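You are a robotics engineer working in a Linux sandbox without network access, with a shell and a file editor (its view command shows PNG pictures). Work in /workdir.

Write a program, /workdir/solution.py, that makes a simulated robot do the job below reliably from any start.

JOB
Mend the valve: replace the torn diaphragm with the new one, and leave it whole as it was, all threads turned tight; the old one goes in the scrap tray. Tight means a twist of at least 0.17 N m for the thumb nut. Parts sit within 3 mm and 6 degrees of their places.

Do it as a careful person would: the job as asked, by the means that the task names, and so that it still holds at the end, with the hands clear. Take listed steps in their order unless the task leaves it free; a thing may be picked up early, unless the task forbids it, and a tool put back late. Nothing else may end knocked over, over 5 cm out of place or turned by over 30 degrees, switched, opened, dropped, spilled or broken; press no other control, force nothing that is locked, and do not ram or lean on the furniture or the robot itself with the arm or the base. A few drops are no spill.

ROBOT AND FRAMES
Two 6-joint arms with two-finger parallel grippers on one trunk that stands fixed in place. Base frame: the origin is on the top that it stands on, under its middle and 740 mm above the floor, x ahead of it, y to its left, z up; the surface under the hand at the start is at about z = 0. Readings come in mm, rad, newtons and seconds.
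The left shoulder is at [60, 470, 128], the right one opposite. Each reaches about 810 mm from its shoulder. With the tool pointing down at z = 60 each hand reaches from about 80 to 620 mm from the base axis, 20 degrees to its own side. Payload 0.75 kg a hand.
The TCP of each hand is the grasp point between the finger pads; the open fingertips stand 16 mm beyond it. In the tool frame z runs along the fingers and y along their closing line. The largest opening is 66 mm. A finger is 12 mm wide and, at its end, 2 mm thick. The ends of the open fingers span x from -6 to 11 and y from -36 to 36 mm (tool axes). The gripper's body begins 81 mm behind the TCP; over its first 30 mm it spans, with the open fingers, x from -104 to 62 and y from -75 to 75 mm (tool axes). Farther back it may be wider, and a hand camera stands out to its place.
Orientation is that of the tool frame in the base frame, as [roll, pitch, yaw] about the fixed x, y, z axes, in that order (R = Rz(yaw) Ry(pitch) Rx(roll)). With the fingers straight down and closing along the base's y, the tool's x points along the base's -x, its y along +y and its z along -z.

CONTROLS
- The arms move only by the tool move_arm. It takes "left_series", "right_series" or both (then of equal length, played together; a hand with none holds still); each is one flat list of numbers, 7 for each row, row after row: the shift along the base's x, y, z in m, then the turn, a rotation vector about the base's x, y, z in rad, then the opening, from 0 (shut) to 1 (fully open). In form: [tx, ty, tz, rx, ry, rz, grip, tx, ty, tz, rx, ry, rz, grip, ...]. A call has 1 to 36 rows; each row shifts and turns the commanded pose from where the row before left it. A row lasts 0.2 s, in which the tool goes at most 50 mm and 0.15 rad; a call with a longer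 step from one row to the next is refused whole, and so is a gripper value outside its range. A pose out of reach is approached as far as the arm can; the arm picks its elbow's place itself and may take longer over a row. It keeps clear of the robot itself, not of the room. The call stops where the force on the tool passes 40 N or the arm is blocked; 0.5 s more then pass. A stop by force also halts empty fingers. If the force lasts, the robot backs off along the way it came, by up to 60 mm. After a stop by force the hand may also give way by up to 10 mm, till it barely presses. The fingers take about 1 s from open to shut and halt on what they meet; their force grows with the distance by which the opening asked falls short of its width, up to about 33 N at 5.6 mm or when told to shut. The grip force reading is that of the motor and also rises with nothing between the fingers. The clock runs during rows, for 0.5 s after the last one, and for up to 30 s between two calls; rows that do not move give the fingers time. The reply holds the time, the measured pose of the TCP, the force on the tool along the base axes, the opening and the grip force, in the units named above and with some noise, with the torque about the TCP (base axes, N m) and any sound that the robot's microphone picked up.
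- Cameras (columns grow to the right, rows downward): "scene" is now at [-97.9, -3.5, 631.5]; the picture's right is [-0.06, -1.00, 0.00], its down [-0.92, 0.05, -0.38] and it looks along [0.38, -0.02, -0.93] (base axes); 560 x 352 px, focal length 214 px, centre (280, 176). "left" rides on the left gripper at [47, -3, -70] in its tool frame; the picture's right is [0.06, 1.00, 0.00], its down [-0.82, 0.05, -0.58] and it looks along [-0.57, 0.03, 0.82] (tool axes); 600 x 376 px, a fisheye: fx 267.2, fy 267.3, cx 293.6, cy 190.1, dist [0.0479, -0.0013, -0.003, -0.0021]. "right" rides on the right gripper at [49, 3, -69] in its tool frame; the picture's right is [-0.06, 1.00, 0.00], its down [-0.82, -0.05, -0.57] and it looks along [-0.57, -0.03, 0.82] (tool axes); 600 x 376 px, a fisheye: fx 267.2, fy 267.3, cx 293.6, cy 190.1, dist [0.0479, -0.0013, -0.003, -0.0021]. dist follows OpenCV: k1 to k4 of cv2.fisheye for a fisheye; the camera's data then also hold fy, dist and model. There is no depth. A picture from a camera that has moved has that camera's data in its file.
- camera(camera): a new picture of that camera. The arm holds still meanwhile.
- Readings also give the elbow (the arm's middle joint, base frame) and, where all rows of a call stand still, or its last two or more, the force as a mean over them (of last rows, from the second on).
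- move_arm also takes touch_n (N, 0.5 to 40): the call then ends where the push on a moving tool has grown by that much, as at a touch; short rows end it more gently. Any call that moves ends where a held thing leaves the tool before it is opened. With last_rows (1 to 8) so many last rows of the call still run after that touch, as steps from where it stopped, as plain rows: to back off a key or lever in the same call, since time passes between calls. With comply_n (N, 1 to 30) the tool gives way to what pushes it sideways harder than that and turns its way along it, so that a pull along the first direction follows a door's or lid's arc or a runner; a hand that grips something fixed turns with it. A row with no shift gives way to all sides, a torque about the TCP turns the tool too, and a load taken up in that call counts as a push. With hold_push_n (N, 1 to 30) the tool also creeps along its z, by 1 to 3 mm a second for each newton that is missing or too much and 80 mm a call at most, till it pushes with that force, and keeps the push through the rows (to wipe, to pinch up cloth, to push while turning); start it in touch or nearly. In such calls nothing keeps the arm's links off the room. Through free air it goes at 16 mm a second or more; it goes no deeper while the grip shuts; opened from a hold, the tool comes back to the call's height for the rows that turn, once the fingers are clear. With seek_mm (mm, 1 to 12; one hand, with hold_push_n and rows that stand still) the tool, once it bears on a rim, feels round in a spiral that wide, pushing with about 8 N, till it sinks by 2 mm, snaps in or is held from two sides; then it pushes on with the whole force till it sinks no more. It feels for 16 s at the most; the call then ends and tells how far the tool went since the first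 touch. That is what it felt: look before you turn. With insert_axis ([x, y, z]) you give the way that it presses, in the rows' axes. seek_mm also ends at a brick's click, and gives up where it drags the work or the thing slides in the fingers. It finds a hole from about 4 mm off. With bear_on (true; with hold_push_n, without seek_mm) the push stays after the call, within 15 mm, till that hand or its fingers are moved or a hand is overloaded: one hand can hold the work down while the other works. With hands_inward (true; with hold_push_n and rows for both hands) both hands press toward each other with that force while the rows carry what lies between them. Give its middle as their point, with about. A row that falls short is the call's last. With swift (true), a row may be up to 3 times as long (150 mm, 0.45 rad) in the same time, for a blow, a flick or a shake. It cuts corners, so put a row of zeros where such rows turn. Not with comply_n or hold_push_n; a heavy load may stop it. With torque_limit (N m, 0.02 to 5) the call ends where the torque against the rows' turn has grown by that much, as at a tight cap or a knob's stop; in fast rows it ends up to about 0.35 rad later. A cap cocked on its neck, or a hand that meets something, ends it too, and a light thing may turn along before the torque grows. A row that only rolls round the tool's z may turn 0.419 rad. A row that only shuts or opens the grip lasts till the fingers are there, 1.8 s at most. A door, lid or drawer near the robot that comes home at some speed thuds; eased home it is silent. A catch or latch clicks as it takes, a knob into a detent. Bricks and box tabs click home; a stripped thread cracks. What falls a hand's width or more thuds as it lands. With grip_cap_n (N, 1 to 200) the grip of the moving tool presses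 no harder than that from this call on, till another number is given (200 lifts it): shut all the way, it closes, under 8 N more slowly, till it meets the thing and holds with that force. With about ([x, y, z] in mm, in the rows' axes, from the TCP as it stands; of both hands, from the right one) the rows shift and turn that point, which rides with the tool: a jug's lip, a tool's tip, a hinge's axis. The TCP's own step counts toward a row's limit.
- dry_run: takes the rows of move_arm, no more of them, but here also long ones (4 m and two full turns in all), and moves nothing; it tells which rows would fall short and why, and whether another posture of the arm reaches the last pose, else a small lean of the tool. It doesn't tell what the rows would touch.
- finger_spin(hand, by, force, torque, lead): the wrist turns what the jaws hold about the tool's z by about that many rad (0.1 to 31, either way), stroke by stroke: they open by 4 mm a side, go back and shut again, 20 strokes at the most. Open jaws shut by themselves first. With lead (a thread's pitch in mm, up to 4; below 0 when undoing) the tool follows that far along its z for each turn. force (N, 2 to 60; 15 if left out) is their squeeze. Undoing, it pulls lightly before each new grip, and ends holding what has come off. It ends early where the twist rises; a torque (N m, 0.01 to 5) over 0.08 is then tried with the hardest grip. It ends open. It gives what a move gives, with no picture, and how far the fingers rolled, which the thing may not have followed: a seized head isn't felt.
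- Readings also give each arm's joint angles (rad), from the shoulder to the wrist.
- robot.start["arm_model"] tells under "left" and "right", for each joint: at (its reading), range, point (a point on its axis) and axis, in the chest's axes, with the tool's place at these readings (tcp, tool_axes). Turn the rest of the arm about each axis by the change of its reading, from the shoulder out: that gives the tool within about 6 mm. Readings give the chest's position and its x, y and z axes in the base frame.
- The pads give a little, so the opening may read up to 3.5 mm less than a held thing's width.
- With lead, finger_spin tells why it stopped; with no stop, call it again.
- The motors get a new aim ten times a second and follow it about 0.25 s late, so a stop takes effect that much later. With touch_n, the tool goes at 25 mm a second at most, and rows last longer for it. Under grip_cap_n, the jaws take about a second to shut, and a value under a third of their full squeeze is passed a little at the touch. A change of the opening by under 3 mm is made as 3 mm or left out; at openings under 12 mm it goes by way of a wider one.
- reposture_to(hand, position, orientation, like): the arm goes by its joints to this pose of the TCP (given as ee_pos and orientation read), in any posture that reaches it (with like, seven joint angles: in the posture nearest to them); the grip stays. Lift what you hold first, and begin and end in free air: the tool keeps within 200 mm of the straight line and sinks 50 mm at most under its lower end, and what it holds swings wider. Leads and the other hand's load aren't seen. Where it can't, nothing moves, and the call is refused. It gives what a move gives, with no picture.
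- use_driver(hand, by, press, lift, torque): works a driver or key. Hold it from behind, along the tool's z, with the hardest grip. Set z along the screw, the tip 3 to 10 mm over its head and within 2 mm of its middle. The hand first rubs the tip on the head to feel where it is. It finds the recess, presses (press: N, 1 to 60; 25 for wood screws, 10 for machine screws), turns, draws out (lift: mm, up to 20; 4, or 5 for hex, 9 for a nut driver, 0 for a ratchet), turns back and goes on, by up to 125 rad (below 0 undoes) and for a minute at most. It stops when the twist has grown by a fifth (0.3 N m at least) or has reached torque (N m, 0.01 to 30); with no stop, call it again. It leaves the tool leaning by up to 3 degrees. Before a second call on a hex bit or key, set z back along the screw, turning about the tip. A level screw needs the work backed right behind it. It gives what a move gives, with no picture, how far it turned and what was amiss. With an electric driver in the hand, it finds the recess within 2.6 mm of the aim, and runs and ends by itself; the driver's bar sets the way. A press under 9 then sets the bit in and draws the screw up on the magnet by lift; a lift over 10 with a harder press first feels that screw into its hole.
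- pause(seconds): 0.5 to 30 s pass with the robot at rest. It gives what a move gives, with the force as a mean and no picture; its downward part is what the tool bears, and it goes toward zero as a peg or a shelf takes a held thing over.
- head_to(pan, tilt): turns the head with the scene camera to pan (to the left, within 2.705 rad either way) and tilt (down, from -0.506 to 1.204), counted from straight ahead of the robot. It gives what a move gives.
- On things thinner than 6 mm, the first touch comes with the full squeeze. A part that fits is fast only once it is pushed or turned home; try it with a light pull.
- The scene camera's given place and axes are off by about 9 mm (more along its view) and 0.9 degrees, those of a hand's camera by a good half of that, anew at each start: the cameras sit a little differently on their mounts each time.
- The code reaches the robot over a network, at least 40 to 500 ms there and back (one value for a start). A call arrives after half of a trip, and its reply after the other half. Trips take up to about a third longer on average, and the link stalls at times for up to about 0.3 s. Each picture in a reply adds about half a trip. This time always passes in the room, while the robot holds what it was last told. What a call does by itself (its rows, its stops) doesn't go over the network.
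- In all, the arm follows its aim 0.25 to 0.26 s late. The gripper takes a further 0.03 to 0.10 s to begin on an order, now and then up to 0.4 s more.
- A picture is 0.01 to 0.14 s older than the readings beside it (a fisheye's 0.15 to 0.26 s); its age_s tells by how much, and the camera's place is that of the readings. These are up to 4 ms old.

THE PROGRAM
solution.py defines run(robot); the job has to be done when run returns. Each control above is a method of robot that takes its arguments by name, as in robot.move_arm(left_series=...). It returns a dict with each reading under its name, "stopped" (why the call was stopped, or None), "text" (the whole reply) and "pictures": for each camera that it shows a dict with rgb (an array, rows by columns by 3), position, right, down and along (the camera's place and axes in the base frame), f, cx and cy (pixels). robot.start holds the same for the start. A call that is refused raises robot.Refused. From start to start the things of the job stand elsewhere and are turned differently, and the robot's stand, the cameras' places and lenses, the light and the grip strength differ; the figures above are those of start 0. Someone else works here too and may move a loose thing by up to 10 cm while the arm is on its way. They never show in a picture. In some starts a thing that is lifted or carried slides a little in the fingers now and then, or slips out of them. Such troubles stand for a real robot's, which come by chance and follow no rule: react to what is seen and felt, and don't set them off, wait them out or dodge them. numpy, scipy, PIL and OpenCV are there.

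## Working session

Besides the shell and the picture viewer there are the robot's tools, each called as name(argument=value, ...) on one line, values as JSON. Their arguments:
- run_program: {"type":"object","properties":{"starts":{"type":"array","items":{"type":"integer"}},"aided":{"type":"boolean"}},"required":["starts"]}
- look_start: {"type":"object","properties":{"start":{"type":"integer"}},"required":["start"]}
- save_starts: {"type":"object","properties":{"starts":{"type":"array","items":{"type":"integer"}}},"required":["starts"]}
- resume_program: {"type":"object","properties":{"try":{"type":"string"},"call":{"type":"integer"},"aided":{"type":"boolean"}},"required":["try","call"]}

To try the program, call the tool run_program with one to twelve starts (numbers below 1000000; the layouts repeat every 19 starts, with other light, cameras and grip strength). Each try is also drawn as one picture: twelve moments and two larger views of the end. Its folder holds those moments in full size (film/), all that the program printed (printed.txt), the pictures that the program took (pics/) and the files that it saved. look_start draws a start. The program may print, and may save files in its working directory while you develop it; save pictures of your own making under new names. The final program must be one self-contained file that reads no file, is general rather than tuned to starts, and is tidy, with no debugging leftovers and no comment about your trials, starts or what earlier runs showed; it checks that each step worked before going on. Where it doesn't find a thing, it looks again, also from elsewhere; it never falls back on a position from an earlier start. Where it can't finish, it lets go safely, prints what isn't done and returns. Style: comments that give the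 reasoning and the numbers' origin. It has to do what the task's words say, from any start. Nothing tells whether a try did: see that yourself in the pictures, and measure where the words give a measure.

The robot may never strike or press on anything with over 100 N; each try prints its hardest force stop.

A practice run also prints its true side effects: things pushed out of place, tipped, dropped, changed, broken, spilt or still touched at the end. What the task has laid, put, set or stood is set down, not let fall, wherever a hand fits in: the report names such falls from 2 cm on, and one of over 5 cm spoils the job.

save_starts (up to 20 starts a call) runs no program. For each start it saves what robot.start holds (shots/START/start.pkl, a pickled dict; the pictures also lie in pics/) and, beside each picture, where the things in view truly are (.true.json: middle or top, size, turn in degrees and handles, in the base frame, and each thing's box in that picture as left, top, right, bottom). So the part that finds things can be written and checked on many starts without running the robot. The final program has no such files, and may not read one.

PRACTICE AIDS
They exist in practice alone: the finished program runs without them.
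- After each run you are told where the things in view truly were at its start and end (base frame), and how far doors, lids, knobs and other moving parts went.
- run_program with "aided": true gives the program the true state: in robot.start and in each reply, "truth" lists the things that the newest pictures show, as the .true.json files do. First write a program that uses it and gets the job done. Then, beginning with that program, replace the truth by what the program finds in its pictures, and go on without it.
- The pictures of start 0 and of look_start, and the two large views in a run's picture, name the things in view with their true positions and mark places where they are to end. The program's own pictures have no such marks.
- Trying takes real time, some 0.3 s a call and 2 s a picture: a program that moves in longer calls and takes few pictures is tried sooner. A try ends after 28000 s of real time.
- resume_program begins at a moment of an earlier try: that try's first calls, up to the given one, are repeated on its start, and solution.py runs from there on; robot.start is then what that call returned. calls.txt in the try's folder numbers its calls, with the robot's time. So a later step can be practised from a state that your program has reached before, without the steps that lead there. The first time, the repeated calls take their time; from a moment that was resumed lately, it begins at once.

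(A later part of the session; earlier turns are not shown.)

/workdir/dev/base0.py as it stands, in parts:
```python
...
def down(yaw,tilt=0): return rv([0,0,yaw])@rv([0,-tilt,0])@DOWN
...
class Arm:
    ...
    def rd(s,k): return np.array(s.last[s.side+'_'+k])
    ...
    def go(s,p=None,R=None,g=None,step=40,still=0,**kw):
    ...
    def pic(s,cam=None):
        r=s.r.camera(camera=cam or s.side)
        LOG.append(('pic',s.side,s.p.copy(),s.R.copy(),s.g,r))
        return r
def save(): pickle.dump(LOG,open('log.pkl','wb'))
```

View /workdir/m.png

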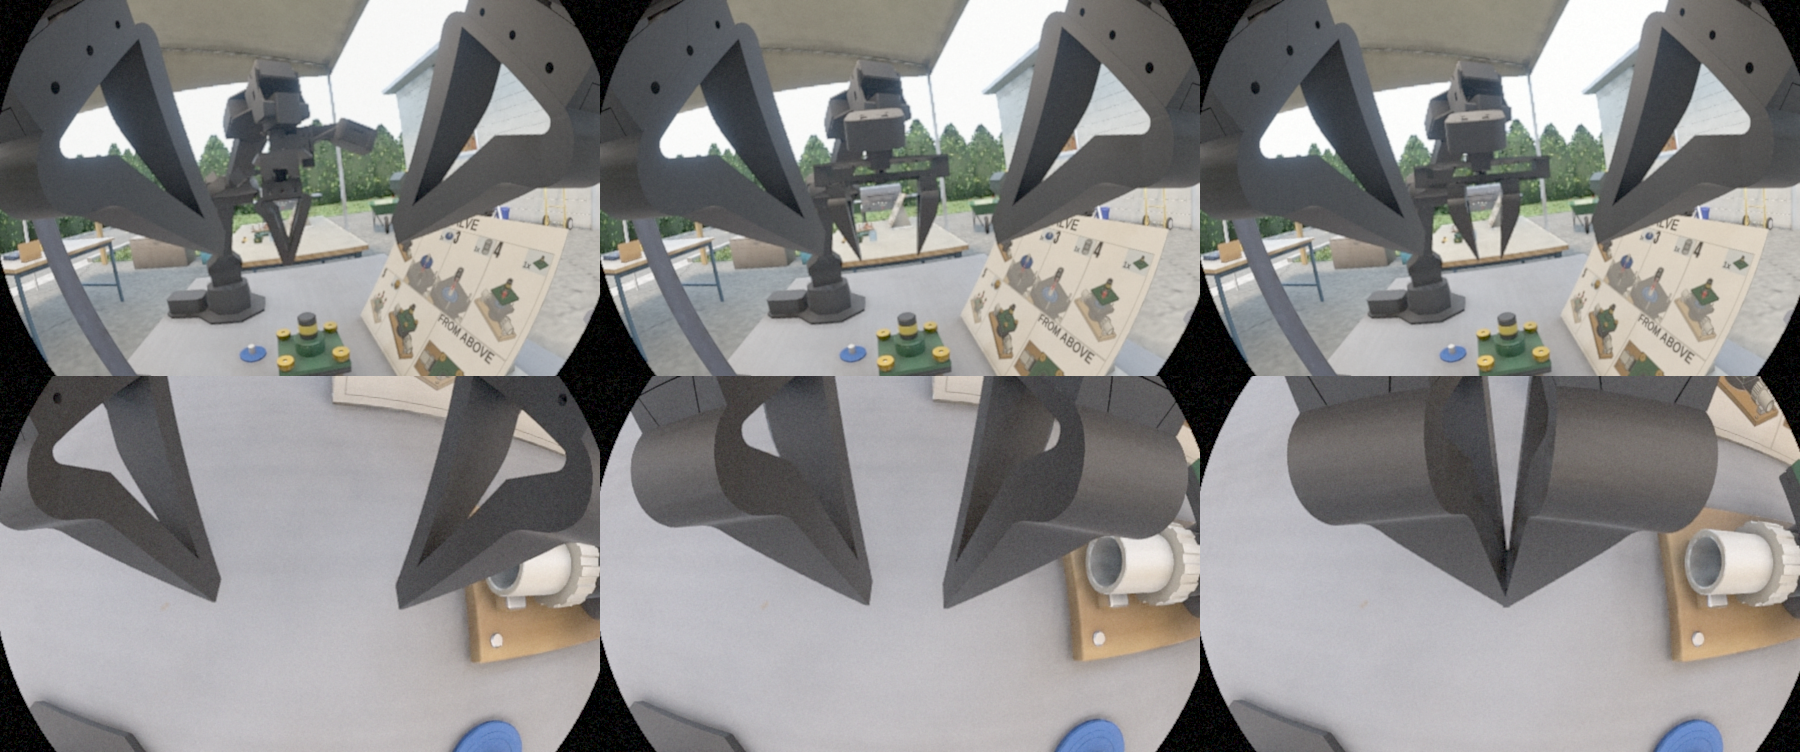

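```bash
cd /workdir; python3 - <<'EOF'
import pickle,cv2,numpy as np
L=pickle.load(open('runs/003_start0/log.pkl','rb'))
P=[(e[1],e[5]['pictures'][e[1]]) for e in L if e[0]=='pic']
def br(x): return (255*(x/255.)**0.7).astype(np.uint8)
def crop(i,x0,y0,w=150,h=100,k=6): return cv2.resize(br(P[i][1]['rgb'][::-1,::-1][y0:y0+h,x0:x0+w]),None,fx=k,fy=k,interpolation=cv2.INTER_CUBIC)
cv2.imwrite('m.png',np.vstack([np.hstack([crop(1,235,150),crop(0,120,150)]),np.hstack([crop(18,235,170),crop(13,250,110)])])[...,::-1])
EOF
cat > dev/kin.py <<'EOF'
import numpy as np
from scipy.spatial.transform import Rotation as Rot
def rpy(o): return Rot.from_euler('xyz', o).as_matrix()
def rv(v): return Rot.from_rotvec(v).as_matrix()
def log(R): return Rot.from_matrix(R).as_rotvec()
J6=[0,1,3,4,5,6]
class Kin:
    def __init__(s,start,side):
        m=start['arm_model'][side]; c=np.array([0,0,128.])
        s.at=np.array(m['at'])[J6]; s.pt=np.array(m['point'])[J6]+c; s.ax=np.array(m['axis'])[J6]; s.ax/=np.linalg.norm(s.ax,axis=1)[:,None]
        s.tcp=np.array(m['tcp'])+c; s.R=Rot.from_matrix(np.array(m['tool_axes']).T).as_matrix()
    def fk(s,q):
        R=np.eye(3); t=np.zeros(3); A=[];P=[]
        for i in range(6):
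            a=R@s.ax[i]; p=R@s.pt[i]+t; A.append(a);P.append(p)
            Q=rv(a*(q[i]-s.at[i])); R=Q@R; t=Q@(t-p)+p
        x=R@s.tcp+t; A=np.array(A);P=np.array(P)
        return x,R@s.R,np.vstack([np.cross(A,x-P).T,A.T])
    def ik(s,p,R,q):
        q=np.array(q,float)
        for i in range(20):
            x,Q,J=s.fk(q); e=np.r_[p-x,log(R@Q.T)]
            q+=np.linalg.solve(J,e)
            if abs(e).max()<1e-5:break
        return q
EOF
python3 - <<'EOF'
import sys; sys.path.insert(0,'/workdir/dev')
from kin import *
import pickle
np.set_printoptions(precision=1,suppress=True,linewidth=220)
st=pickle.load(open('/workdir/shots/0/start.pkl','rb')); K=Kin(st,'left')
L=pickle.load(open('/workdir/runs/003_start0/log.pkl','rb'))
G=[e for e in L if e[0]=='go' and e[1]=='left']
prev=None
for n,e in enumerate(G):
    r=e[5]; q=np.array(r['left_joint angles'])[J6]
    x,R,J=K.fk(q); qc=K.ik(e[2],e[3],q); qm=K.ik(np.array(r['left_ee_pos']),rpy(r['left_orientation']),q)
    if prev is not None and n<52: print(n,x-r['left_ee_pos'],'dcmd',(qc-prev)*1000,'lag',(qc-qm)*1000)
    prev=qc
EOF
```

```text
1 [0.1 0.3 0. ] dcmd [-122.8  357.   360.   156.1 -449.3 -199.8] lag [-0.5 25.9 -0.9  6.9 -9.3 -7.1]
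2 [-0.2  0.1  0.2] dcmd [-0.  0. -0.  0. -0. -0.] lag [ 1.3 24.6 -2.4  4.4 -7.8 -4. ]
3 [-0.2  0.3 -0.1] dcmd [ 0. -0.  0. -0.  0.  0.] lag [ 0.7 19.8 -2.3  4.4 -7.7 -3. ]
4 [-0.1  0.  -0. ] dcmd [ 0.  0. -0.  0. -0. -0.] lag [ 1.9 19.4 -4.3  4.9 -5.6 -0.6]
5 [-0.1  0.  -0.1] dcmd [-0. -0.  0. -0.  0. -0.] lag [ 3.1 19.2 -4.2  0.5 -6.   5.9]
6 [-0.2 -0.1 -0.1] dcmd [-0. -0.  0.  0. -0. -0.] lag [ 2.5 20.2 -4.8  1.9 -4.6  0.1]
7 [-0.2 -0.   0.2] dcmd [ 122.8 -357.  -360.  -156.1  449.3  199.8] lag [ 2.9 -4.4 -3.6 -0.8 -2.6  1.3]
8 [-0.1 -0.1 -0.4] dcmd [  536.3  1041.9 -1476.1     0.4   433.9   536.7] lag [-3.4 -7.2  9.9  9.  -3.3  3.6]
9 [ 0.5 -0.1  0. ] dcmd [    0.3    -0.1     0.2    -1.2     0.3 -1570.3] lag [  1.4 -23.7  41.1 -13.6 -24.4  -6.9]
10 [ 0.3 -0.2 -0. ] dcmd [ 0. -0.  0.  0. -0. -0.] lag [  1.7 -20.6  29.  -13.6 -15.5  -6.5]
11 [-0.3 -0.3  0.4] dcmd [ -242.6  -323.    848.9    -0.3  -527.1 -1672.5] lag [  0.5 -39.5  29.   -7.2 -40.9   1.8]
12 [0.3 0.2 0.5] dcmd [ -20.  -142.9  204.9   -0.1  -61.6  580. ] lag [  4.5 -31.6  19.5 -11.9 -32.9  16.1]
13 [ 0.3  0.4 -0.2] dcmd [  41.3 -126.6  165.4    0.2  -38.4  641.3] lag [ 12.5 -20.4  11.6 -15.8 -14.1  12.8]
14 [-0.1  0.2 -0.3] dcmd [100.5 -64.5  78.2   0.5 -13.5 700.4] lag [ 11.4 -10.2   1.6 -13.6  -5.7  13.7]
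15 [ 0.2 -0.   0.2] dcmd [113.7  27.8 -33.2   0.6   5.3 713.7] lag [  2.5  11.9 -15.7  -0.5   4.1   6.1]
16 [ 0.1  0.2 -0.8] dcmd [  68.4  106.3 -134.1    0.3   27.4  668.4] lag [ -0.9  11.5 -16.1   6.3   1.9   0. ]
17 [0.1 0.1 0.1] dcmd [   3.6  141.5 -195.4    0.    53.4  603.6] lag [ -5.   -1.4  -4.4  14.9 -11.4  -6.3]
18 [-0.3 -0.1  0.3] dcmd [ -47.3  132.5 -199.5   -0.2   66.6  552.8] lag [-11.9  -5.2   4.5  17.9 -21.   -4.9]
19 [-0.1  0.1  0.2] dcmd [ -67.4 -366.6  512.2    0.2 -144.9 -967.5] lag [-12.6 -18.3   8.8  15.5 -15.3 -17.3]
20 [ 0.3 -0.3 -0.2] dcmd [   0.    33.2  129.1    0.  -162.3   -0.2] lag [ -8.6   8.3   3.3  12.9 -13.5 -10.7]
21 [ 0.2  0.  -0.3] dcmd [   0.1    0.1   -0.1   -0.2    0.4 -499.8] lag [ -7.8   8.8  -9.1   9.8   2.7 -12. ]
22 [-0.1  0.2 -0.1] dcmd [   0.2    0.    -0.1   -0.4    0.3 -579.7] lag [-0.5  7.6 -8.2 -0.9  3.  -3.6]
23 [-0.2  0.2 -0.4] dcmd [   0.1   -0.1    0.1   -0.4   -0.  -519.7] lag [ 3.8  6.  -7.3 -8.   0.9  0.6]
24 [0.4 0.1 0.4] dcmd [   0.1   -0.1    0.2   -0.4   -0.2 -499.8] lag [  5.9   5.7  -7.7 -14.2  -9.1   5.5]
25 [0.2 0.  0.5] dcmd [ -0.1   0.1  -0.2   0.4   0.2 499.8] lag [  6.1   5.3  -7.4 -13.1  -4.4  15.3]
26 [ 0.4 -0.1  0.5] dcmd [ -0.1   0.1  -0.1   0.4   0.  519.7] lag [ 2.5  6.5 -8.9 -3.5  3.6  5.1]
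27 [ 0.4 -0.1  0.5] dcmd [-3.7  2.1 -2.6 -0.   0.5 -3.7] lag [ -1.2   8.5 -11.5  -3.5   4.1   3.4]
28 [0.5 0.  0.5] dcmd [-3.7  2.1 -2.6 -0.   0.6 -3.7] lag [ -3.4  10.5 -13.9  -3.5   4.6   1.2]
29 [ 0.1 -0.4 -0.2] dcmd [-3.7  2.1 -2.6 -0.   0.6 -3.7] lag [ -4.2  11.4 -12.4  -2.2  -0.4   0.1]
30 [ 0.3 -0.2 -0. ] dcmd [-3.7  2.1 -2.7 -0.   0.6 -3.7] lag [ -5.5  12.8 -15.9  -2.2   1.7   0.7]
31 [ 0.6 -0.2 -0. ] dcmd [-3.7  2.1 -2.7 -0.   0.6 -3.6] lag [ -5.9  15.2 -19.   -2.2   2.3   0.3]
32 [0.1 0.  0.2] dcmd [-3.6  2.1 -2.7 -0.   0.6 -3.6] lag [ -5.6  11.2 -12.8  -2.2   0.3   0.6]
33 [0.4 0.2 0.2] dcmd [ 3.6 -2.1  2.7  0.  -0.6  3.6] lag [ -1.    9.2 -10.3  -2.2  -0.3   5.2]
34 [-0.1 -0.1  0.2] dcmd [ 3.7 -2.1  2.7  0.  -0.6  3.6] lag [ 2.3  6.9 -7.4 -2.2 -0.9  6.5]
35 [ 0.2 -0.1  0. ] dcmd [ 3.7 -2.1  2.7  0.  -0.6  3.7] lag [ 3.1  5.6 -5.  -2.2 -2.   7.3]
36 [-0.3 -0.4  0.1] dcmd [ 3.7 -2.1  2.6  0.  -0.6  3.7] lag [ 1.6  3.5 -2.7 -2.2 -2.2  5.9]
37 [ 0.2 -0.2  0.1] dcmd [ 3.7 -2.1  2.6  0.  -0.6  3.7] lag [ 3.9  1.6 -0.3 -2.2 -2.7  6.1]
38 [0.  0.3 0. ] dcmd [ 3.7 -2.1  2.6  0.  -0.5  3.7] lag [ 2.1 -0.9 -3.8 -2.  -2.1  5.3]
39 [-0.2 -0.   0.3] dcmd [ 3.7 -2.   2.6  0.  -0.5  3.7] lag [ 4.8 -2.7 -5.3 -2.   1.3  6. ]
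40 [0.1 0.3 0.1] dcmd [ 3.7 -2.   2.5  0.  -0.5  3.7] lag [ 5.  -4.2 -7.  -3.1  1.6  5.5]
41 [ 0.4 -0.1  0.5] dcmd [ 3.7 -2.   2.5  0.  -0.5  3.7] lag [ 5.1 -5.2 -7.4 -2.7  0.8  7.5]
42 [-0.3  0.1  0.5] dcmd [ 3.8 -2.   2.5  0.  -0.5  3.8] lag [ 4.7 -5.3 -8.7 -2.7  2.2  7.1]
43 [ 0.2  0.2 -0.2] dcmd [ 3.8 -2.   2.5  0.  -0.5  3.8] lag [ 4.1 -5.6 -6.9 -2.8  0.7  6.5]
44 [ 0.3 -0.2 -0.2] dcmd [ 3.8 -2.   2.5  0.  -0.5  3.8] lag [ 3.1 -6.  -7.1 -2.8  1.4  5.5]
45 [ 0.3 -0.2 -0.2] dcmd [-3.8  2.  -2.5 -0.   0.5 -3.8] lag [-0.7 -4.  -9.6 -2.9  1.8  1.7]
46 [ 0.2 -0.2 -0.2] dcmd [-3.8  2.  -2.5 -0.   0.5 -3.8] lag [ -4.2  -2.2 -11.9  -2.8   2.3   0.2]
47 [ 0.4  0.1 -0.4] dcmd [-3.8  2.  -2.5 -0.   0.5 -3.8] lag [ -2.   -0.4 -13.5  -2.7   2.1   2.4]
48 [-0.1 -0.4 -0.3] dcmd [-3.7  2.  -2.5 -0.   0.5 -3.7] lag [ -0.9   2.1 -17.   -2.7   3.1   1.5]
49 [ 0.6 -0.1 -0.2] dcmd [-3.7  2.  -2.5 -0.   0.5 -3.7] lag [ -2.5   4.1 -18.1  -3.    4.4  -0. ]
50 [ 0.3 -0.1 -0.4] dcmd [-3.7  2.  -2.6 -0.   0.5 -3.7] lag [ -2.6   6.2 -20.   -2.9   4.2  -0.2]
51 [ 0.1 -0.1 -0.4] dcmd [-1.8 -4.2  5.4 -0.  -1.1 -1.8] lag [ -1.8   1.5 -14.2  -2.9   3.    0.6]
```

View /workdir/m.png

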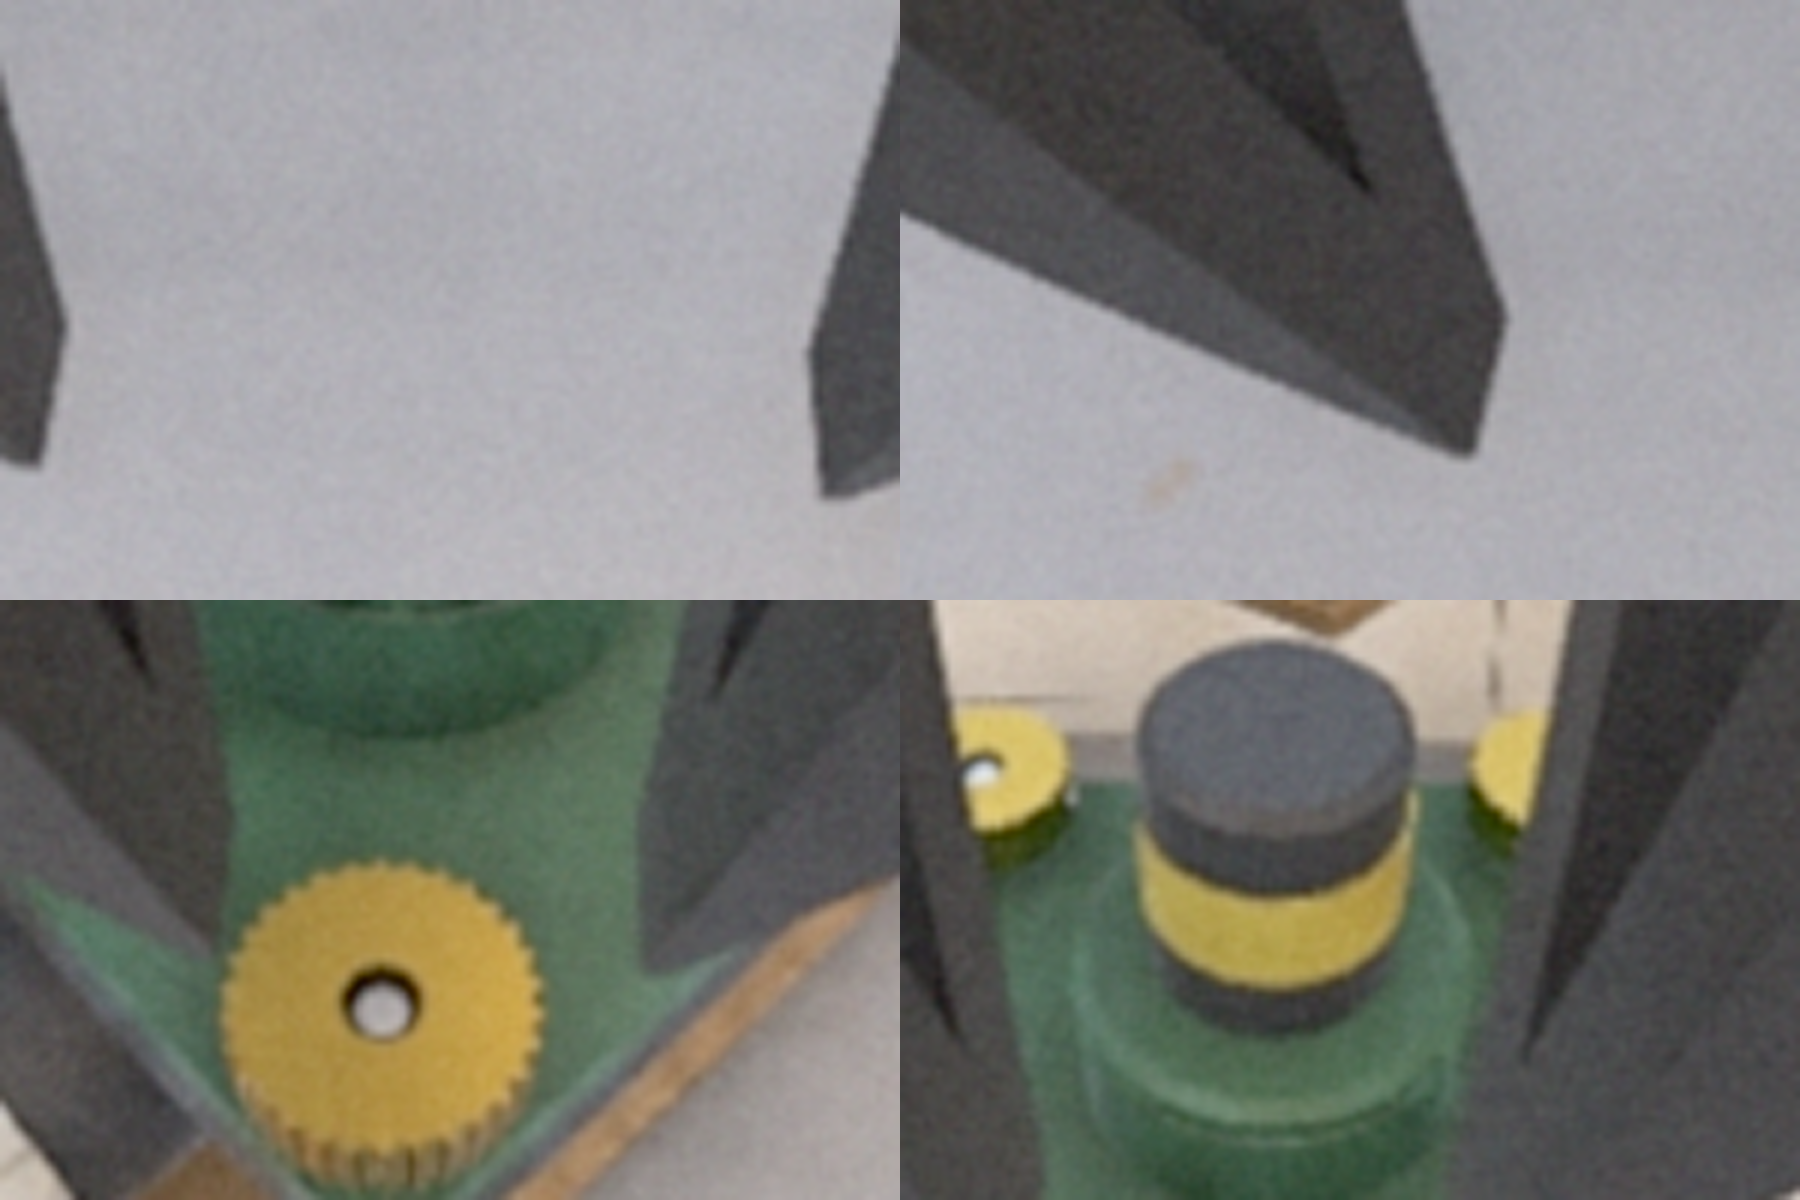

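```bash
cd /workdir; cat > dev/vis0.py <<'EOF'
import numpy as np, cv2
from scipy.ndimage import map_coordinates, gaussian_filter1d
from kin import *
def T(R=np.eye(3),p=(0,0,0)):
    M=np.eye(4); M[:3,:3]=R; M[:3,3]=p; return M
inv=np.linalg.inv
def ap(M,X): return np.asarray(X)@M[:3,:3].T+M[:3,3]
def E(v): return T(rv(v[3:6]),v[:3])
def LG(M): return np.r_[M[:3,3],log(M[:3,:3])]
class View:
    def __init__(s,d):
        s.rgb=d['rgb']; s.im=d['rgb'].astype(np.float32)
        s.pose=T(Rot.from_matrix(np.array([d['right'],d['down'],d['along']]).T).as_matrix(),d['position'])
        s.f=np.array([d['f'],d.get('fy',d['f'])]); s.c=np.array([d['cx'],d['cy']]); s.k=d.get('dist')
    def proj(s,X):
        X=np.asarray(X,float)
        if s.k is None: return X[...,:2]/X[...,2:]*s.f+s.c
        r=np.hypot(X[...,0],X[...,1])+1e-9; a=np.arctan2(r,X[...,2]); b=a*a; k=s.k
        return X[...,:2]*(a*(1+b*(k[0]+b*(k[1]+b*(k[2]+b*k[3]))))/r)[...,None]*s.f+s.c
    def rays(s,uv):
        m=(np.asarray(uv,float)-s.c)/s.f; d=np.linalg.norm(m,axis=-1)+1e-9
        if s.k is None: a=np.arctan(d)
        else:
            a=d.copy();k=s.k
            for i in range(8): b=a*a; a=d/(1+b*(k[0]+b*(k[1]+b*(k[2]+b*k[3]))))
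        return np.concatenate([m*(np.sin(a)/d)[...,None],np.cos(a)[...,None]],-1)
    def at(s,uv):
        uv=np.asarray(uv,np.float32)
        return cv2.remap(s.im,uv[...,0],uv[...,1],cv2.INTER_LINEAR,borderMode=cv2.BORDER_REPLICATE)
    def search(s,uv,n,w,reach):
        t=np.arange(-reach-1.5,reach+1.6,0.5)
        prof=np.einsum('ijk,ik->ij',s.at(uv[:,None]+n[:,None]*t[None,:,None]),w)
        g=-gaussian_filter1d(prof,1.4,axis=1,order=1,mode='nearest')*2
        i=g[:,3:-3].argmax(1)+3; r=np.arange(len(i)); a,b,c=g[r,i-1],g[r,i],g[r,i+1]
        ok=(b>=a)&(b>=c)
        return t[i]+0.25*(a-c)/np.minimum(a-2*b+c,-1e-6)*ok, b*ok
def circle(x,y,z,r,n,w):
    a=np.arange(n)*2*np.pi/n; o=np.c_[np.cos(a),np.sin(a),0*a]
    return np.c_[o*r+[x,y,z],-o[:,1],o[:,0],0*a,o,np.tile(w,(n,1))]
def line(a,b,o,n,w):
    a=np.array(a,float);b=np.array(b,float); t=(np.arange(n)+.5)/n
    return np.c_[a+(b-a)*t[:,None],np.tile(np.r_[(b-a)/np.linalg.norm(b-a),o,w],(n,1))]
def normals(v,M,e):
    uv=v.proj(ap(M,e[:,:3])); t=v.proj(ap(M,e[:,:3]+.1*e[:,3:6]))-uv; o=v.proj(ap(M,e[:,:3]+.1*e[:,6:9]))-uv
    n=np.c_[t[:,1],-t[:,0]]; n/=np.linalg.norm(n,axis=1)[:,None]+1e-12
    return uv,n*np.sign((n*o).sum(1))[:,None]
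def hid_cyl(c,X,x,y,r,z0,z1):
    d=X-c; dz=np.where(abs(d[:,2])<1e-6,1e-6,d[:,2]); ta=(z0-c[2])/dz; tb=(z1-c[2])/dz
    lo=np.maximum(np.minimum(ta,tb),0); hi=np.minimum(np.maximum(ta,tb),1)
    o=c[:2]-[x,y]; t=np.clip(-(d[:,:2]@o)/((d[:,:2]**2).sum(1)+1e-9),lo,hi)
    return (hi>lo)&(np.linalg.norm(o+d[:,:2]*t[:,None],axis=1)<r)
EOF
cat > dev/fit1.py <<'EOF'
import sys; sys.path.insert(0,'/workdir/dev')
from vis0 import *
import pickle
from scipy.optimize import least_squares
np.set_printoptions(precision=2,suppress=True,linewidth=220)
L=pickle.load(open('/workdir/runs/003_start0/log.pkl','rb'))
D=[]
for i,e in enumerate(L):
    if e[0]=='pic' and e[1]=='left':
        r=L[i-1][5]; D.append((View(e[5]['pictures']['left']),T(rpy(r['left_orientation']),r['left_ee_pos']),r['left_width'],np.array(r['left_joint angles'])[J6]))
F=D[:5]; D=D[5:]
NUT=np.array([[-42,42],[42,42],[-42,-42],[42,-42.]])
Y=[1,0,-1]; G=[-.6,1,-.4]
names=['rn','rh','half','zp','rs','zb0','zb1','zs']
g0=np.array([12,3,54,78,14,116,130,142.])
def model(g,c):
    rn,rh,half,zp,rs,zb0,zb1,zs=g; es=[]
    for x,y in NUT:
        es+=[circle(x,y,92.6,rn,40,[1,.3,-1]),circle(x,y,92.6,rh,12,[-1,0,1])]
    for k in range(4):
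        R=rv([0,0,k*np.pi/2]); es.append(line(R@[half,-30,zp],R@[half,30,zp],R@[1,0,0],20,[-1,0,0]))
    es+=[circle(0,0,zb0,rs,40,Y),circle(0,0,zb1,rs,40,[-1,0,1])]
    return np.vstack(es),np.concatenate([[i]*len(e) for i,e in enumerate(es)])
def visible(e,ids,c):
    X=e[:,:3]; face=((c-X)*e[:,6:9]).sum(1)/np.linalg.norm(c-X,axis=1)
    ok=np.ones(len(e),bool)
    ok&=~((ids>=8)&(ids<12)&(face>0)); ok&=~((ids>=12)&(face<0.25))
    ok&=(ids>=12)|~(hid_cyl(c,X,0,0,17,78,144)|hid_cyl(c,X,0,0,26,78,110))
    for x,y in NUT: ok&=(ids<8)|~hid_cyl(c,X,x,y,15,78,94)
    return ok
def init(v):
    im=cv2.GaussianBlur(v.im,(0,0),1); m=((im[...,0]-im[...,2]>75)&(im[...,1]>0.68*im[...,0])&(im[...,2]<0.45*im[...,1])).astype(np.uint8)
    dt=cv2.GaussianBlur(m.astype(np.float32),(0,0),5)
    M=inv(v.pose)@T(p=[260,100,0]); uv=v.proj(ap(M,np.r_[np.c_[NUT,[92.6]*4],[[0,0,120]]]))
    best=max(((sum(dt[int(np.clip(b+dy,0,375)),int(np.clip(a+dx,0,599))] for a,b in uv),dx,dy) for dx in range(-40,41,2) for dy in range(-40,41,2)))
    return E(np.array([0,0,0,-best[2]/270,best[1]/270,0]))@M
def meas(v,M,g,reach):
    c=inv(M)[:3,3]; e,ids=model(g,c); ok=visible(e,ids,c); uv,n=normals(v,M,e); d,s=v.search(uv,n,e[:,9:],reach)
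    ok&=(s>8)&(uv>5).all(1)&(uv<[595,371]).all(1)
    return ok,(uv+n*d[:,None])[ok],n[ok]
Ms=[]
if __name__=='__main__':
    g=g0.copy(); Ms=[init(d[0]) for d in D]
    for rnd in range(3):
        for k,d in enumerate(D):
            v=d[0]
            for reach in ([8,6,4,3] if rnd==0 else [2]):
                ok,u,n=meas(v,Ms[k],g,reach); X=model(g,0)[0][ok,:3]
                r=least_squares(lambda x:((v.proj(ap(Ms[k]@E(x),X))-u)*n).sum(1),np.zeros(6),loss='cauchy',f_scale=reach/5,x_scale=[1,1,1,.01,.01,.01]); Ms[k]=Ms[k]@E(r.x)
        N=15; me=[meas(D[k][0],Ms[k],g,3) for k in range(N)]
        def res(x):
            X=model(x[:8],0)[0][:,:3]
            return np.concatenate([((D[k][0].proj(ap(Ms[k]@E(x[8+6*k:14+6*k]),X[me[k][0]]))-me[k][1])*me[k][2]).sum(1) for k in range(N)]+[(x[:8]-g0)*.01])
        r=least_squares(res,np.r_[g,np.zeros(6*N)],loss='cauchy',f_scale=.4,x_scale='jac',max_nfev=15); g=r.x[:8]
        for k in range(N): Ms[k]=Ms[k]@E(r.x[8+6*k:14+6*k])
        print(dict(zip(names,g.round(2).tolist())),np.median(abs(r.fun)))
    pickle.dump(Ms,open('/tmp/Ms.pkl','wb'))
    for k,d in enumerate(D):
        if k<15 or k%4==0:
            C=T(p=[260,100,0])@inv(Ms[k]); X=inv(d[1])@d[0].pose; tool=C@inv(X)
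            print(k,'read',d[1][:3,3],'dpos',tool[:3,3]-d[1][:3,3],'drot',np.degrees(log(tool[:3,:3]@d[1][:3,:3].T)),'q6',d[3][5])
    print(X)
EOF
python3 dev/fit1.py
```

```text
{'rn': 12.41, 'rh': 2.97, 'half': 54.11, 'zp': 77.22, 'rs': 14.9, 'zb0': 115.05, 'zb1': 130.04, 'zs': 142.0} 0.18769940563703674
{'rn': 12.41, 'rh': 2.97, 'half': 54.11, 'zp': 77.22, 'rs': 14.9, 'zb0': 115.05, 'zb1': 130.04, 'zs': 142.0} 0.18765112954524882
{'rn': 12.41, 'rh': 2.97, 'half': 54.11, 'zp': 77.22, 'rs': 14.9, 'zb0': 115.05, 'zb1': 130.04, 'zs': 142.0} 0.18103817659722693
0 read [328.4 109.1 181. ] dpos [ -8.62   7.88 -10.29] drot [-8.05  1.61  3.1 ] q6 -2.072
1 read [311.  147.2 183. ] dpos [ -1.98 -18.39  -3.2 ] drot [ 8.21  1.76 -9.81] q6 -1.508
2 read [277.8 168.1 185.9] dpos [-3.19 -1.2  -0.89] drot [-1.71  0.12 -2.56] q6 -0.864
3 read [235.7 166.  186.9] dpos [-4.15 -1.03 -1.07] drot [-1.    0.03 -2.62] q6 -0.164
4 read [201.5 143.2 189.6] dpos [-10.09   3.02  -6.14] drot [-5.05 -3.5   5.03] q6 0.559
5 read [189.5 104.1 189.7] dpos [-5.21 -1.17 -1.34] drot [ 0.03  0.86 -2.7 ] q6 1.232
6 read [202.   63.7 188.1] dpos [-4.6  -1.47 -1.81] drot [ 0.23  1.49 -2.7 ] q6 1.841
7 read [231.7  36.8 189. ] dpos [-4.18 -1.59 -1.82] drot [-0.22  1.97 -2.75] q6 2.393
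8 read [216.6 143.4 144. ] dpos [-4.47  3.13 -0.51] drot [-5.64  1.19 -2.11] q6 1.433
9 read [216.2 143.5 140.6] dpos [-4.42  3.76 -1.71] drot [-6.45  0.29 -2.27] q6 0.932
10 read [216.9 143.5 140.4] dpos [ 20.43  -3.96 -14.32] drot [ -8.78  33.36 -27.59] q6 0.344
11 read [217.  143.7 140.1] dpos [-3.59 -1.16 -1.36] drot [-0.97  0.18 -2.45] q6 -0.18
12 read [215.7 145.4 139.9] dpos [-3.62 -1.1  -1.39] drot [-1.44  0.23 -2.4 ] q6 -0.686
13 read [216.4 144.6 139.8] dpos [-3.67 -1.07 -1.35] drot [-0.97  0.24 -2.42] q6 -0.194
14 read [217.4 143.8 139.8] dpos [  -6.28  -18.2  -115.79] drot [ 1.54 53.22 80.27] q6 0.335
16 read [217.9 144.  139.8] dpos [ 15.87 -10.68 -22.17] drot [ -2.95  36.09 -35.61] q6 0.332
20 read [223.1 144.2 140.4] dpos [  6.62   1.62 -21.56] drot [-26.63   5.28 -15.46] q6 0.318
24 read [220.6 143.2 140.5] dpos [ 12.75 -16.84  -3.06] drot [18.73 21.25 -2.27] q6 0.328
28 read [215.4 144.  136.5] dpos [-3.78 -1.93 -0.72] drot [-0.66  0.09 -2.36] q6 0.342
32 read [208.8 143.8 135.8] dpos [ -0.25 -16.8   -6.8 ] drot [ 23.53   5.54 -17.07] q6 0.358
36 read [212.4 145.5 135.9] dpos [-4.47 -1.43 -1.51] drot [-0.47  0.39 -2.63] q6 0.346
40 read [215.7 146.2 136.5] dpos [-3.8  -1.13 -1.34] drot [-0.6   0.64 -2.51] q6 0.337
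44 read [216.  151.5 136.4] dpos [ 9.64 -7.45  2.36] drot [ 7.74 17.58 -9.2 ] q6 0.33
48 read [216.6 150.2 138.2] dpos [-4.1  -1.17 -1.68] drot [-0.41  0.11 -2.27] q6 0.33
52 read [217.4 143.8 139.6] dpos [ 17.37 -27.95 -23.35] drot [ 32.46  45.23 -31.66] q6 0.337
56 read [217.2 137.4 139.8] dpos [-7.98 -7.03 -5.18] drot [ 10.91  -0.65 -28.5 ] q6 0.346
60 read [216.8 139.8 137.5] dpos [-4.13 -1.79 -1.26] drot [-0.54  0.33 -2.5 ] q6 0.342
64 read [216.  143.2 137.6] dpos [-4.37 -1.46 -1.58] drot [-0.39  0.03 -2.33] q6 0.34
68 read [216.  145.1 141.5] dpos [  29.65   25.08 -119.09] drot [ 0.75  5.79 85.15] q6 0.339
72 read [216.7 143.6 141.5] dpos [ -32.16  -35.25 -118.65] drot [  5.94   9.77 -80.73] q6 0.339
76 read [216.7 143.1 137.7] dpos [  31.3    29.51 -105.18] drot [ 3.69  1.02 83.13] q6 0.339
80 read [217.1 142.9 134.2] dpos [-3.86 -1.77 -1.79] drot [-0.07  0.18 -2.28] q6 0.339
84 read [216.3 144.8 134.1] dpos [13.79 -8.67 -7.75] drot [  5.27  25.41 -15.68] q6 0.339
[[  0.06  -0.82  -0.57  47.95]
 [  1.     0.05   0.03  -2.76]
 [  0.    -0.58   0.82 -70.2 ]
 [  0.     0.     0.     1.  ]]
```

```bash
cd /workdir; cat > dev/fit2.py <<'EOF'
from fit1 import *
g=np.array([12.4,3,54,78,15,115,130,142.]); Ms=[]
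for v,tool,w,q in D:
    X=inv(tool)@v.pose; t2=T(rv([0,0,-.043])@tool[:3,:3],tool[:3,3]+[-4,-1.3,-1.4]); Ms.append(inv(t2@X)@T(p=[260,100,0]))
for rnd in range(2):
    for k,d in enumerate(D):
        v=d[0]
        for reach in ([5,4,3,2] if rnd==0 else [2]):
            ok,u,n=meas(v,Ms[k],g,reach); X=model(g,0)[0][ok,:3]
            r=least_squares(lambda x:((v.proj(ap(Ms[k]@E(x),X))-u)*n).sum(1),np.zeros(6),loss='cauchy',f_scale=reach/5,x_scale=[1,1,1,.01,.01,.01]); Ms[k]=Ms[k]@E(r.x)
    N=15; me=[meas(D[k][0],Ms[k],g,3) for k in range(N)]
    def res(x):
        X=model(x[:8],0)[0][:,:3]
        return np.concatenate([((D[k][0].proj(ap(Ms[k]@E(x[8+6*k:14+6*k]),X[me[k][0]]))-me[k][1])*me[k][2]).sum(1) for k in range(N)]+[(x[:8]-g0)*.01])
    r=least_squares(res,np.r_[g,np.zeros(6*N)],loss='cauchy',f_scale=.4,x_scale='jac',max_nfev=15); g=r.x[:8]
    for k in range(N): Ms[k]=Ms[k]@E(r.x[8+6*k:14+6*k])
    print(dict(zip(names,g.round(2).tolist())),np.median(abs(r.fun)))
pickle.dump(Ms,open('/tmp/Ms.pkl','wb'))
st=pickle.load(open('/workdir/shots/0/start.pkl','rb')); K=Kin(st,'left')
out=[]
for k,d in enumerate(D):
    C=T(p=[260,100,0])@inv(Ms[k]); X=inv(d[1])@d[0].pose; tool=C@inv(X)
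    out.append(np.r_[tool[:3,3]-d[1][:3,3],np.degrees(log(tool[:3,:3]@d[1][:3,:3].T)),1000*(K.ik(tool[:3,3],tool[:3,:3],d[3])-K.ik(d[1][:3,3],d[1][:3,:3],d[3]))])
out=np.array(out); print(out[:15]); print(out[15:].mean(0),out[15:].std(0))
EOF
cd dev; python3 fit2.py
```

```text
{'rn': 12.41, 'rh': 3.0, 'half': 54.02, 'zp': 77.38, 'rs': 14.94, 'zb0': 115.06, 'zb1': 130.03, 'zs': 142.0} 0.15103375143366407
{'rn': 12.41, 'rh': 3.0, 'half': 54.03, 'zp': 77.37, 'rs': 14.94, 'zb0': 115.07, 'zb1': 130.03, 'zs': 142.0} 0.14788771324555752
[[ -2.46  -1.29  -1.53  -2.14   1.2   -2.86 -10.16 -13.46  25.83  36.61 -28.11 -62.04]
 [ -2.39  -1.25  -1.45  -2.19   0.59  -2.67  -8.19 -16.39  27.69  30.15 -33.32 -58.66]
 [ -3.17  -1.18  -0.93  -1.73   0.13  -2.57  -1.59 -16.89  24.52  19.45 -29.41 -49.71]
 [ -4.18  -1.    -1.14  -1.03   0.01  -2.6    6.66 -13.01  19.3    9.05 -21.09 -40.42]
 [ -4.91  -0.91  -1.84  -0.42   0.28  -2.72   9.52  -5.69  13.02   7.54 -11.91 -39.06]
 [ -5.27  -1.17  -1.36   0.02   0.84  -2.69   6.88   1.88   2.15  13.54   1.22 -41.56]
 [ -4.68  -1.46  -1.91   0.23   1.43  -2.69   1.51   8.22  -5.43  21.29   8.94 -46.57]
 [ -4.23  -1.61  -1.91  -0.19   1.94  -2.77  -3.76   7.03  -4.56  31.47   6.73 -51.47]
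 [ -4.43  -1.81  -1.3    0.09   0.99  -2.39   5.02   5.76  -2.77  15.4    5.58 -40.89]
 [ -4.42  -1.26  -1.49  -0.16   0.54  -2.4    7.12  -0.07   5.22  10.23  -3.77 -37.65]
 [ -3.76  -1.08  -1.26  -0.55   0.69  -2.57   2.27  -2.81   8.    15.88  -8.27 -47.15]
 [ -3.62  -1.17  -1.39  -0.98   0.15  -2.43   4.86  -8.94  16.21  10.6  -21.07 -40.9 ]
 [ -3.64  -1.12  -1.46  -1.46   0.2   -2.38   2.58 -13.29  21.91  15.01 -29.16 -43.91]
 [ -3.7   -1.07  -1.4   -1.     0.21  -2.41   4.49  -9.09  16.41  11.48 -20.7  -41.3 ]
 [ -3.9   -1.37  -1.34  -0.45   0.45  -2.44   5.48  -2.23   7.55  11.13  -8.64 -40.29]]
[ -3.92  -1.21  -1.54  -0.56   0.38  -2.52   5.7   -3.83  10.28  10.43 -11.93 -41.43] [ 0.45  0.28  0.32  0.09  0.56  0.31  6.31  2.44  3.61  9.54  4.95 14.44]
```

```bash
cd /workdir/dev; cat > fit3.py <<'EOF'
from fit1 import *
Ms=pickle.load(open('/tmp/Ms.pkl','rb'))
st=pickle.load(open('/workdir/shots/0/start.pkl','rb')); K=Kin(st,'left')
X0=inv(D[0][1])@D[0][0].pose
Q=[K.ik(d[1][:3,3],d[1][:3,:3],d[3]) for d in D[:15]]
def res(x):
    o=[]
    for k in range(15):
        p,R,_=K.fk(Q[k]+x[6:12]); C=T(R,p+x[12:15])@E(x[:6])@X0; Cm=T(p=[260,100,0])@inv(Ms[k])
        e=LG(X0@inv(C)@Cm@inv(X0)); o.append(e/[.2,.2,.2,.003,.003,.003])
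    return np.r_[np.concatenate(o),x/[4,4,4,.01,.01,.01,.03,.03,.03,.03,.03,.03,3,3,3]]
r=least_squares(res,np.zeros(15),x_scale='jac'); print(r.x[:3],np.degrees(r.x[3:12]),r.x[12:],r.fun[:90].reshape(-1,6).std(0))
print('sd',np.sqrt(np.diag(inv(r.jac.T@r.jac)))[:3])
X1=E(r.x[:6])@X0
def tri(X,obs):
    A=np.zeros((3,3));b=np.zeros(3)
    for k,s,u in obs:
        d=X[:3,:3]@F[k][0].rays(np.array([599-u[0],375-u[1]])); c=X[:3,3]-[0,s*F[k][2]/2,0]; P=np.eye(3)-np.outer(d,d); A+=P;b+=P@c
    return np.linalg.solve(A,b)
print([f[2] for f in F])
for X in X0,X1:
  for n,o in dict(A=[(216,226),(399,233),(269,229),(345,233)],B=[(220.5,203),(396,208),(272,206),(344,208)],D=[(52,151),(560,164),(110,148),(508,155)],hole=[(57,22),(563,22)]).items():
    print(n,tri(X,list(zip([0,0,2,2],[1,-1,1,-1],o))))
pickle.dump((X0,X1),open('/tmp/X.pkl','wb'))
EOF
python3 fit3.py
```

```text
[0.96 0.06 2.74] [-0.89 -0.3   0.32 -0.3   0.13 -0.48  1.39  0.1  -2.87] [-2.1   1.45 -0.37] [0.69 0.86 0.75 0.66 0.73 0.29]
sd [0.08 0.12 2.32]
[66.0, 46.0, 25.9, 13.0, 0.0]
A [ 7.94 -0.75 14.3 ]
B [-1.59 -0.52 13.7 ]
D [ 33.27  -1.08 -54.84]
hole [ 18.23   0.41 -64.99]
A [ 8.84 -0.35 17.07]
B [-0.7  -0.2  16.43]
D [ 34.53  -1.5  -51.91]
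hole [ 19.52  -0.54 -62.15]
```

```bash
cd /workdir/dev; cat > fit4.py <<'EOF'
from fit1 import *
X0,X1=pickle.load(open('/tmp/X.pkl','rb'))
P=np.array([[8.8,0,17],[-.7,0,16.4],[-25,4,-50],[9,1,17],[34.5,6,-45.]])
obs=dict(A=[(216,226),(399,233),(269,229),(345,233)],B=[(220.5,203),(396,208),(272,206),(344,208)],C=[(165,0),(455,0),(235,0),(378,0)],A2=[(214,226),(401,233),(267,229),(347,233)],D=[(52,151),(560,164),(110,148),(508,155)])
def pt(p,s,w): return np.array([p[0],s*(w/2+p[1]),p[2]])
M=inv(X1)
for i,(n,o) in enumerate(obs.items()):
    r=least_squares(lambda p:np.concatenate([F[k][0].proj(ap(M,pt(p,s,F[k][2])))-[599-u[0],375-u[1]] for k,s,u in zip([0,0,2,2],[1,-1,1,-1],o)]),P[i]); P[i]=r.x; print(n,r.x,r.fun)
def model(P,w):
    es=[]
    for s in (1,-1):
        a,b,c,a2,d=[pt(p,s,w) for p in P]; W=[-.33,-.33,-.33]
        es+=[line(a,b,[0,-s,0],10,W)[1:-1],line(b,c,[0,-s,0],40,W)[1:-1],line(a2,d,[1,s,0],40,W)[1:-6]]
    return np.vstack(es)
x=np.zeros(3)
for reach in (4,3,2,2):
    me=[]
    for v,_,w,_ in F[:4]:
        e=model(P,w); uv,n=normals(v,M,e); d,s=v.search(uv,n,e[:,9:],reach); ok=s>10; me.append((ok,(uv+n*d[:,None])[ok],n[ok]))
    def res(x):
        MM=M@E(np.array([0,x[15],0,x[16],0,x[17]]))
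        return np.concatenate([((F[k][0].proj(ap(MM,model(P+x[:15].reshape(5,3),F[k][2])[me[k][0],:3]))-me[k][1])*me[k][2]).sum(1) for k in range(4)]+[x[:15]*.05])
    r=least_squares(res,np.zeros(18),loss='cauchy',f_scale=.3,x_scale='jac'); x=r.x; P=P+x[:15].reshape(5,3); M=M@E(np.array([0,x[15],0,x[16],0,x[17]]))
print(P,np.median(abs(r.fun))); e=LG(inv(M)@inv(X0)); print(e[:3],np.degrees(e[3:]))
EOF
python3 fit4.py
```

```text
A [ 7.54  0.84 19.8 ] [ 0.19  0.28  0.66 -0.5   1.12 -0.2   0.64  0.52]
B [-1.67  0.5  18.07] [-0.11  0.46  0.19 -1.41  0.73  0.92  0.53  0.08]
C [-20.04   4.44 -49.93] [-1.87 -4.8  -0.76 -7.01 -2.65  5.85 -2.37  5.27]
A2 [ 7.69  1.52 19.53] [ 0.17  0.38  0.65 -0.56  1.12 -0.13  0.65  0.41]
D [ 15.91  29.33 -32.51] [-5.23  2.41 -5.88 -0.71  0.78  1.8   1.79 -3.22]
[[  5.63   0.07  17.5 ]
 [ -1.27  -0.05  17.15]
 [-27.77   7.46 -56.43]
 [  5.24  -4.72  32.81]
 [ 17.11  20.57 -25.19]] 0.09060817443321323
[ 0.96 -0.02  2.74] [-1.04 -0.3   0.53]
```

```bash
cd /workdir; cat dev/base0.py dev/kin.py > solution.py; cat >> solution.py <<'EOF'
def run(robot):
    c=[np.array(t['centre']) for t in robot.start['truth'] if t['name']=='valve bonnet'][0]; c[2]=0
    side='left' if c[1]>0 else 'right'; sg=1 if c[1]>0 else -1
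    L=Arm(robot,side); O=Arm(robot,'right' if sg>0 else 'left')
    K=Kin(robot.start,side)
    O.go([300,-sg*400,320],down(0)); O.go([250,-sg*330,100],down(0,-.3))
    for g in [1,0.6,0.2]:
        O.go(g=g,still=3); O.pic()
    O.go([300,-sg*470,320],down(0))
    L.go(c+[-20,0,300],down(-sg*1.57))
    for y in [-2.0,-1.57,-1.2,-0.8,-0.4,0]:
        y*=sg
        L.go(c+[-50*np.cos(y),-50*np.sin(y),190],down(y),still=2); L.pic()
    L.go(c+[0,-sg*60,180],down(-sg*1.57,-0.3))
    for g in [1,0.6,0.2]:
        L.go(g=g,still=3); L.pic()
    L.go(c+[0,sg*50,170],down(-sg*1.57),g=1,still=3)
    q0=K.ik(L.p,L.R,L.rd('joint angles')[J6])
    for j in range(5):
        q=q0.copy()
        for n,d in enumerate([1]*8+[-1]*16+[1]*8):
            q[j]+=d*[.0015,.003,.003,.002,.002][j]
            p,R,_=K.fk(q); L.go(p,R)
            if n%4==3: L.pic()
    save()
EOF
```

```text
(no output)
```

run_program(starts=[3,7,11], aided=true)

```text
start 3: the program crashed; ended at 0 s after 1 calls; force stops 0; side effects: none; picture: runs/004_start3/film.png
truly, at the start (base frame, mm): new diaphragm middle [313.0, -44.0, 12.0], turned 87.0 degrees; valve bonnet middle [90.0, -150.0, 106.0], turned 90.0 degrees; thumb nut middle [132.0, -192.0, 85.0], turned 90.0 degrees; thumb nut middle [48.0, -192.0, 85.0], turned 90.0 degrees; thumb nut middle [132.0, -108.0, 85.0], turned 90.0 degrees; thumb nut middle [48.0, -108.0, 85.0], turned 90.0 degrees; scrap tray top [120.0, 180.0, 4.0], turned 90.0 degrees
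truly, at the end (base frame, mm): new diaphragm middle [313.0, -44.0, 12.0], turned 87.0 degrees; valve bonnet middle [90.0, -150.0, 106.0], turned 90.0 degrees; thumb nut middle [132.0, -192.0, 85.0], turned 90.0 degrees; thumb nut middle [48.0, -192.0, 85.0], turned 90.0 degrees; thumb nut middle [132.0, -108.0, 85.0], turned 90.0 degrees; thumb nut middle [48.0, -108.0, 85.0], turned 90.0 degrees; scrap tray top [120.0, 180.0, 4.0], turned 90.0 degrees
Traceback (most recent call last):
  File "solution.py", line 62, in run
    O.go([300,-sg*400,320],down(0)); O.go([250,-sg*330,100],down(0,-.3))
    ~~~~^^^^^^^^^^^^^^^^^^^^^^^^^^^
  File "solution.py", line 23, in go
    s.last=s.r.move_arm(**{s.side+'_series':[float(x) for r in rows[i:i+36] for x in r]},**kw)
           ~~~~~~~~~~~~^^^^^^^^^^^^^^^^^^^^^^^^^^^^^^^^^^^^^^^^^^^^^^^^^^^^^^^^^^^^^^^^^^^^^^^
Refused: 1.0015151515151515 is not a number from 0 to 1

start 7: the program ran to its end; ended at 188 s after 230 calls; force stops 0; side effects: none; picture: runs/004_start7/film.png
truly, at the start (base frame, mm): new diaphragm middle [246.0, 37.0, 12.0], turned 97.0 degrees; valve bonnet middle [160.0, 100.0, 106.0], turned -90.0 degrees; thumb nut middle [118.0, 142.0, 85.0], turned -90.0 degrees; thumb nut middle [202.0, 142.0, 85.0], turned -90.0 degrees; thumb nut middle [118.0, 58.0, 85.0], turned -90.0 degrees; thumb nut middle [202.0, 58.0, 85.0], turned -90.0 degrees; scrap tray top [130.0, -230.0, 4.0], turned -90.0 degrees; leaflet middle [409.0, 218.0, 133.0], turned -88.0 degrees; scrap tray middle [130.0, -230.0, 11.0], turned -90.0 degrees
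truly, at the end (base frame, mm): new diaphragm middle [246.0, 37.0, 12.0], turned 97.0 degrees; valve bonnet middle [160.0, 100.0, 106.0], turned -90.0 degrees; thumb nut middle [118.0, 142.0, 85.0], turned -90.0 degrees; thumb nut middle [202.0, 142.0, 85.0], turned -90.0 degrees; thumb nut middle [118.0, 58.0, 85.0], turned -90.0 degrees; thumb nut middle [202.0, 58.0, 85.0], turned -90.0 degrees; scrap tray top [130.0, -230.0, 4.0], turned -90.0 degrees; leaflet middle [409.0, 218.0, 133.0], turned -88.0 degrees; scrap tray middle [130.0, -230.0, 11.0], turned -90.0 degrees

start 11: the program ran to its end; ended at 243 s after 230 calls; force stops 0; side effects: none; picture: runs/004_start11/film.png
truly, at the start (base frame, mm): new diaphragm middle [384.0, 24.0, 12.0], turned 97.0 degrees; valve bonnet middle [260.0, 100.0, 106.0], turned -90.0 degrees; thumb nut middle [218.0, 142.0, 85.0], turned -90.0 degrees; thumb nut middle [302.0, 142.0, 85.0], turned -90.0 degrees; thumb nut middle [218.0, 58.0, 85.0], turned -90.0 degrees; thumb nut middle [302.0, 58.0, 85.0], turned -90.0 degrees; scrap tray top [197.0, -118.0, 4.0], turned 83.0 degrees; scrap tray middle [197.0, -118.0, 11.0], turned 83.0 degrees; leaflet middle [556.0, 108.0, 133.0], turned -90.0 degrees
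truly, at the end (base frame, mm): new diaphragm middle [384.0, 24.0, 12.0], turned 97.0 degrees; valve bonnet middle [260.0, 100.0, 106.0], turned -90.0 degrees; thumb nut middle [218.0, 142.0, 85.0], turned -90.0 degrees; thumb nut middle [302.0, 142.0, 85.0], turned -90.0 degrees; thumb nut middle [218.0, 58.0, 85.0], turned -90.0 degrees; thumb nut middle [302.0, 58.0, 85.0], turned -90.0 degrees; scrap tray top [197.0, -118.0, 4.0], turned 83.0 degrees; leaflet middle [556.0, 108.0, 133.0], turned -90.0 degrees; scrap tray middle [197.0, -118.0, 11.0], turned 83.0 degrees
```

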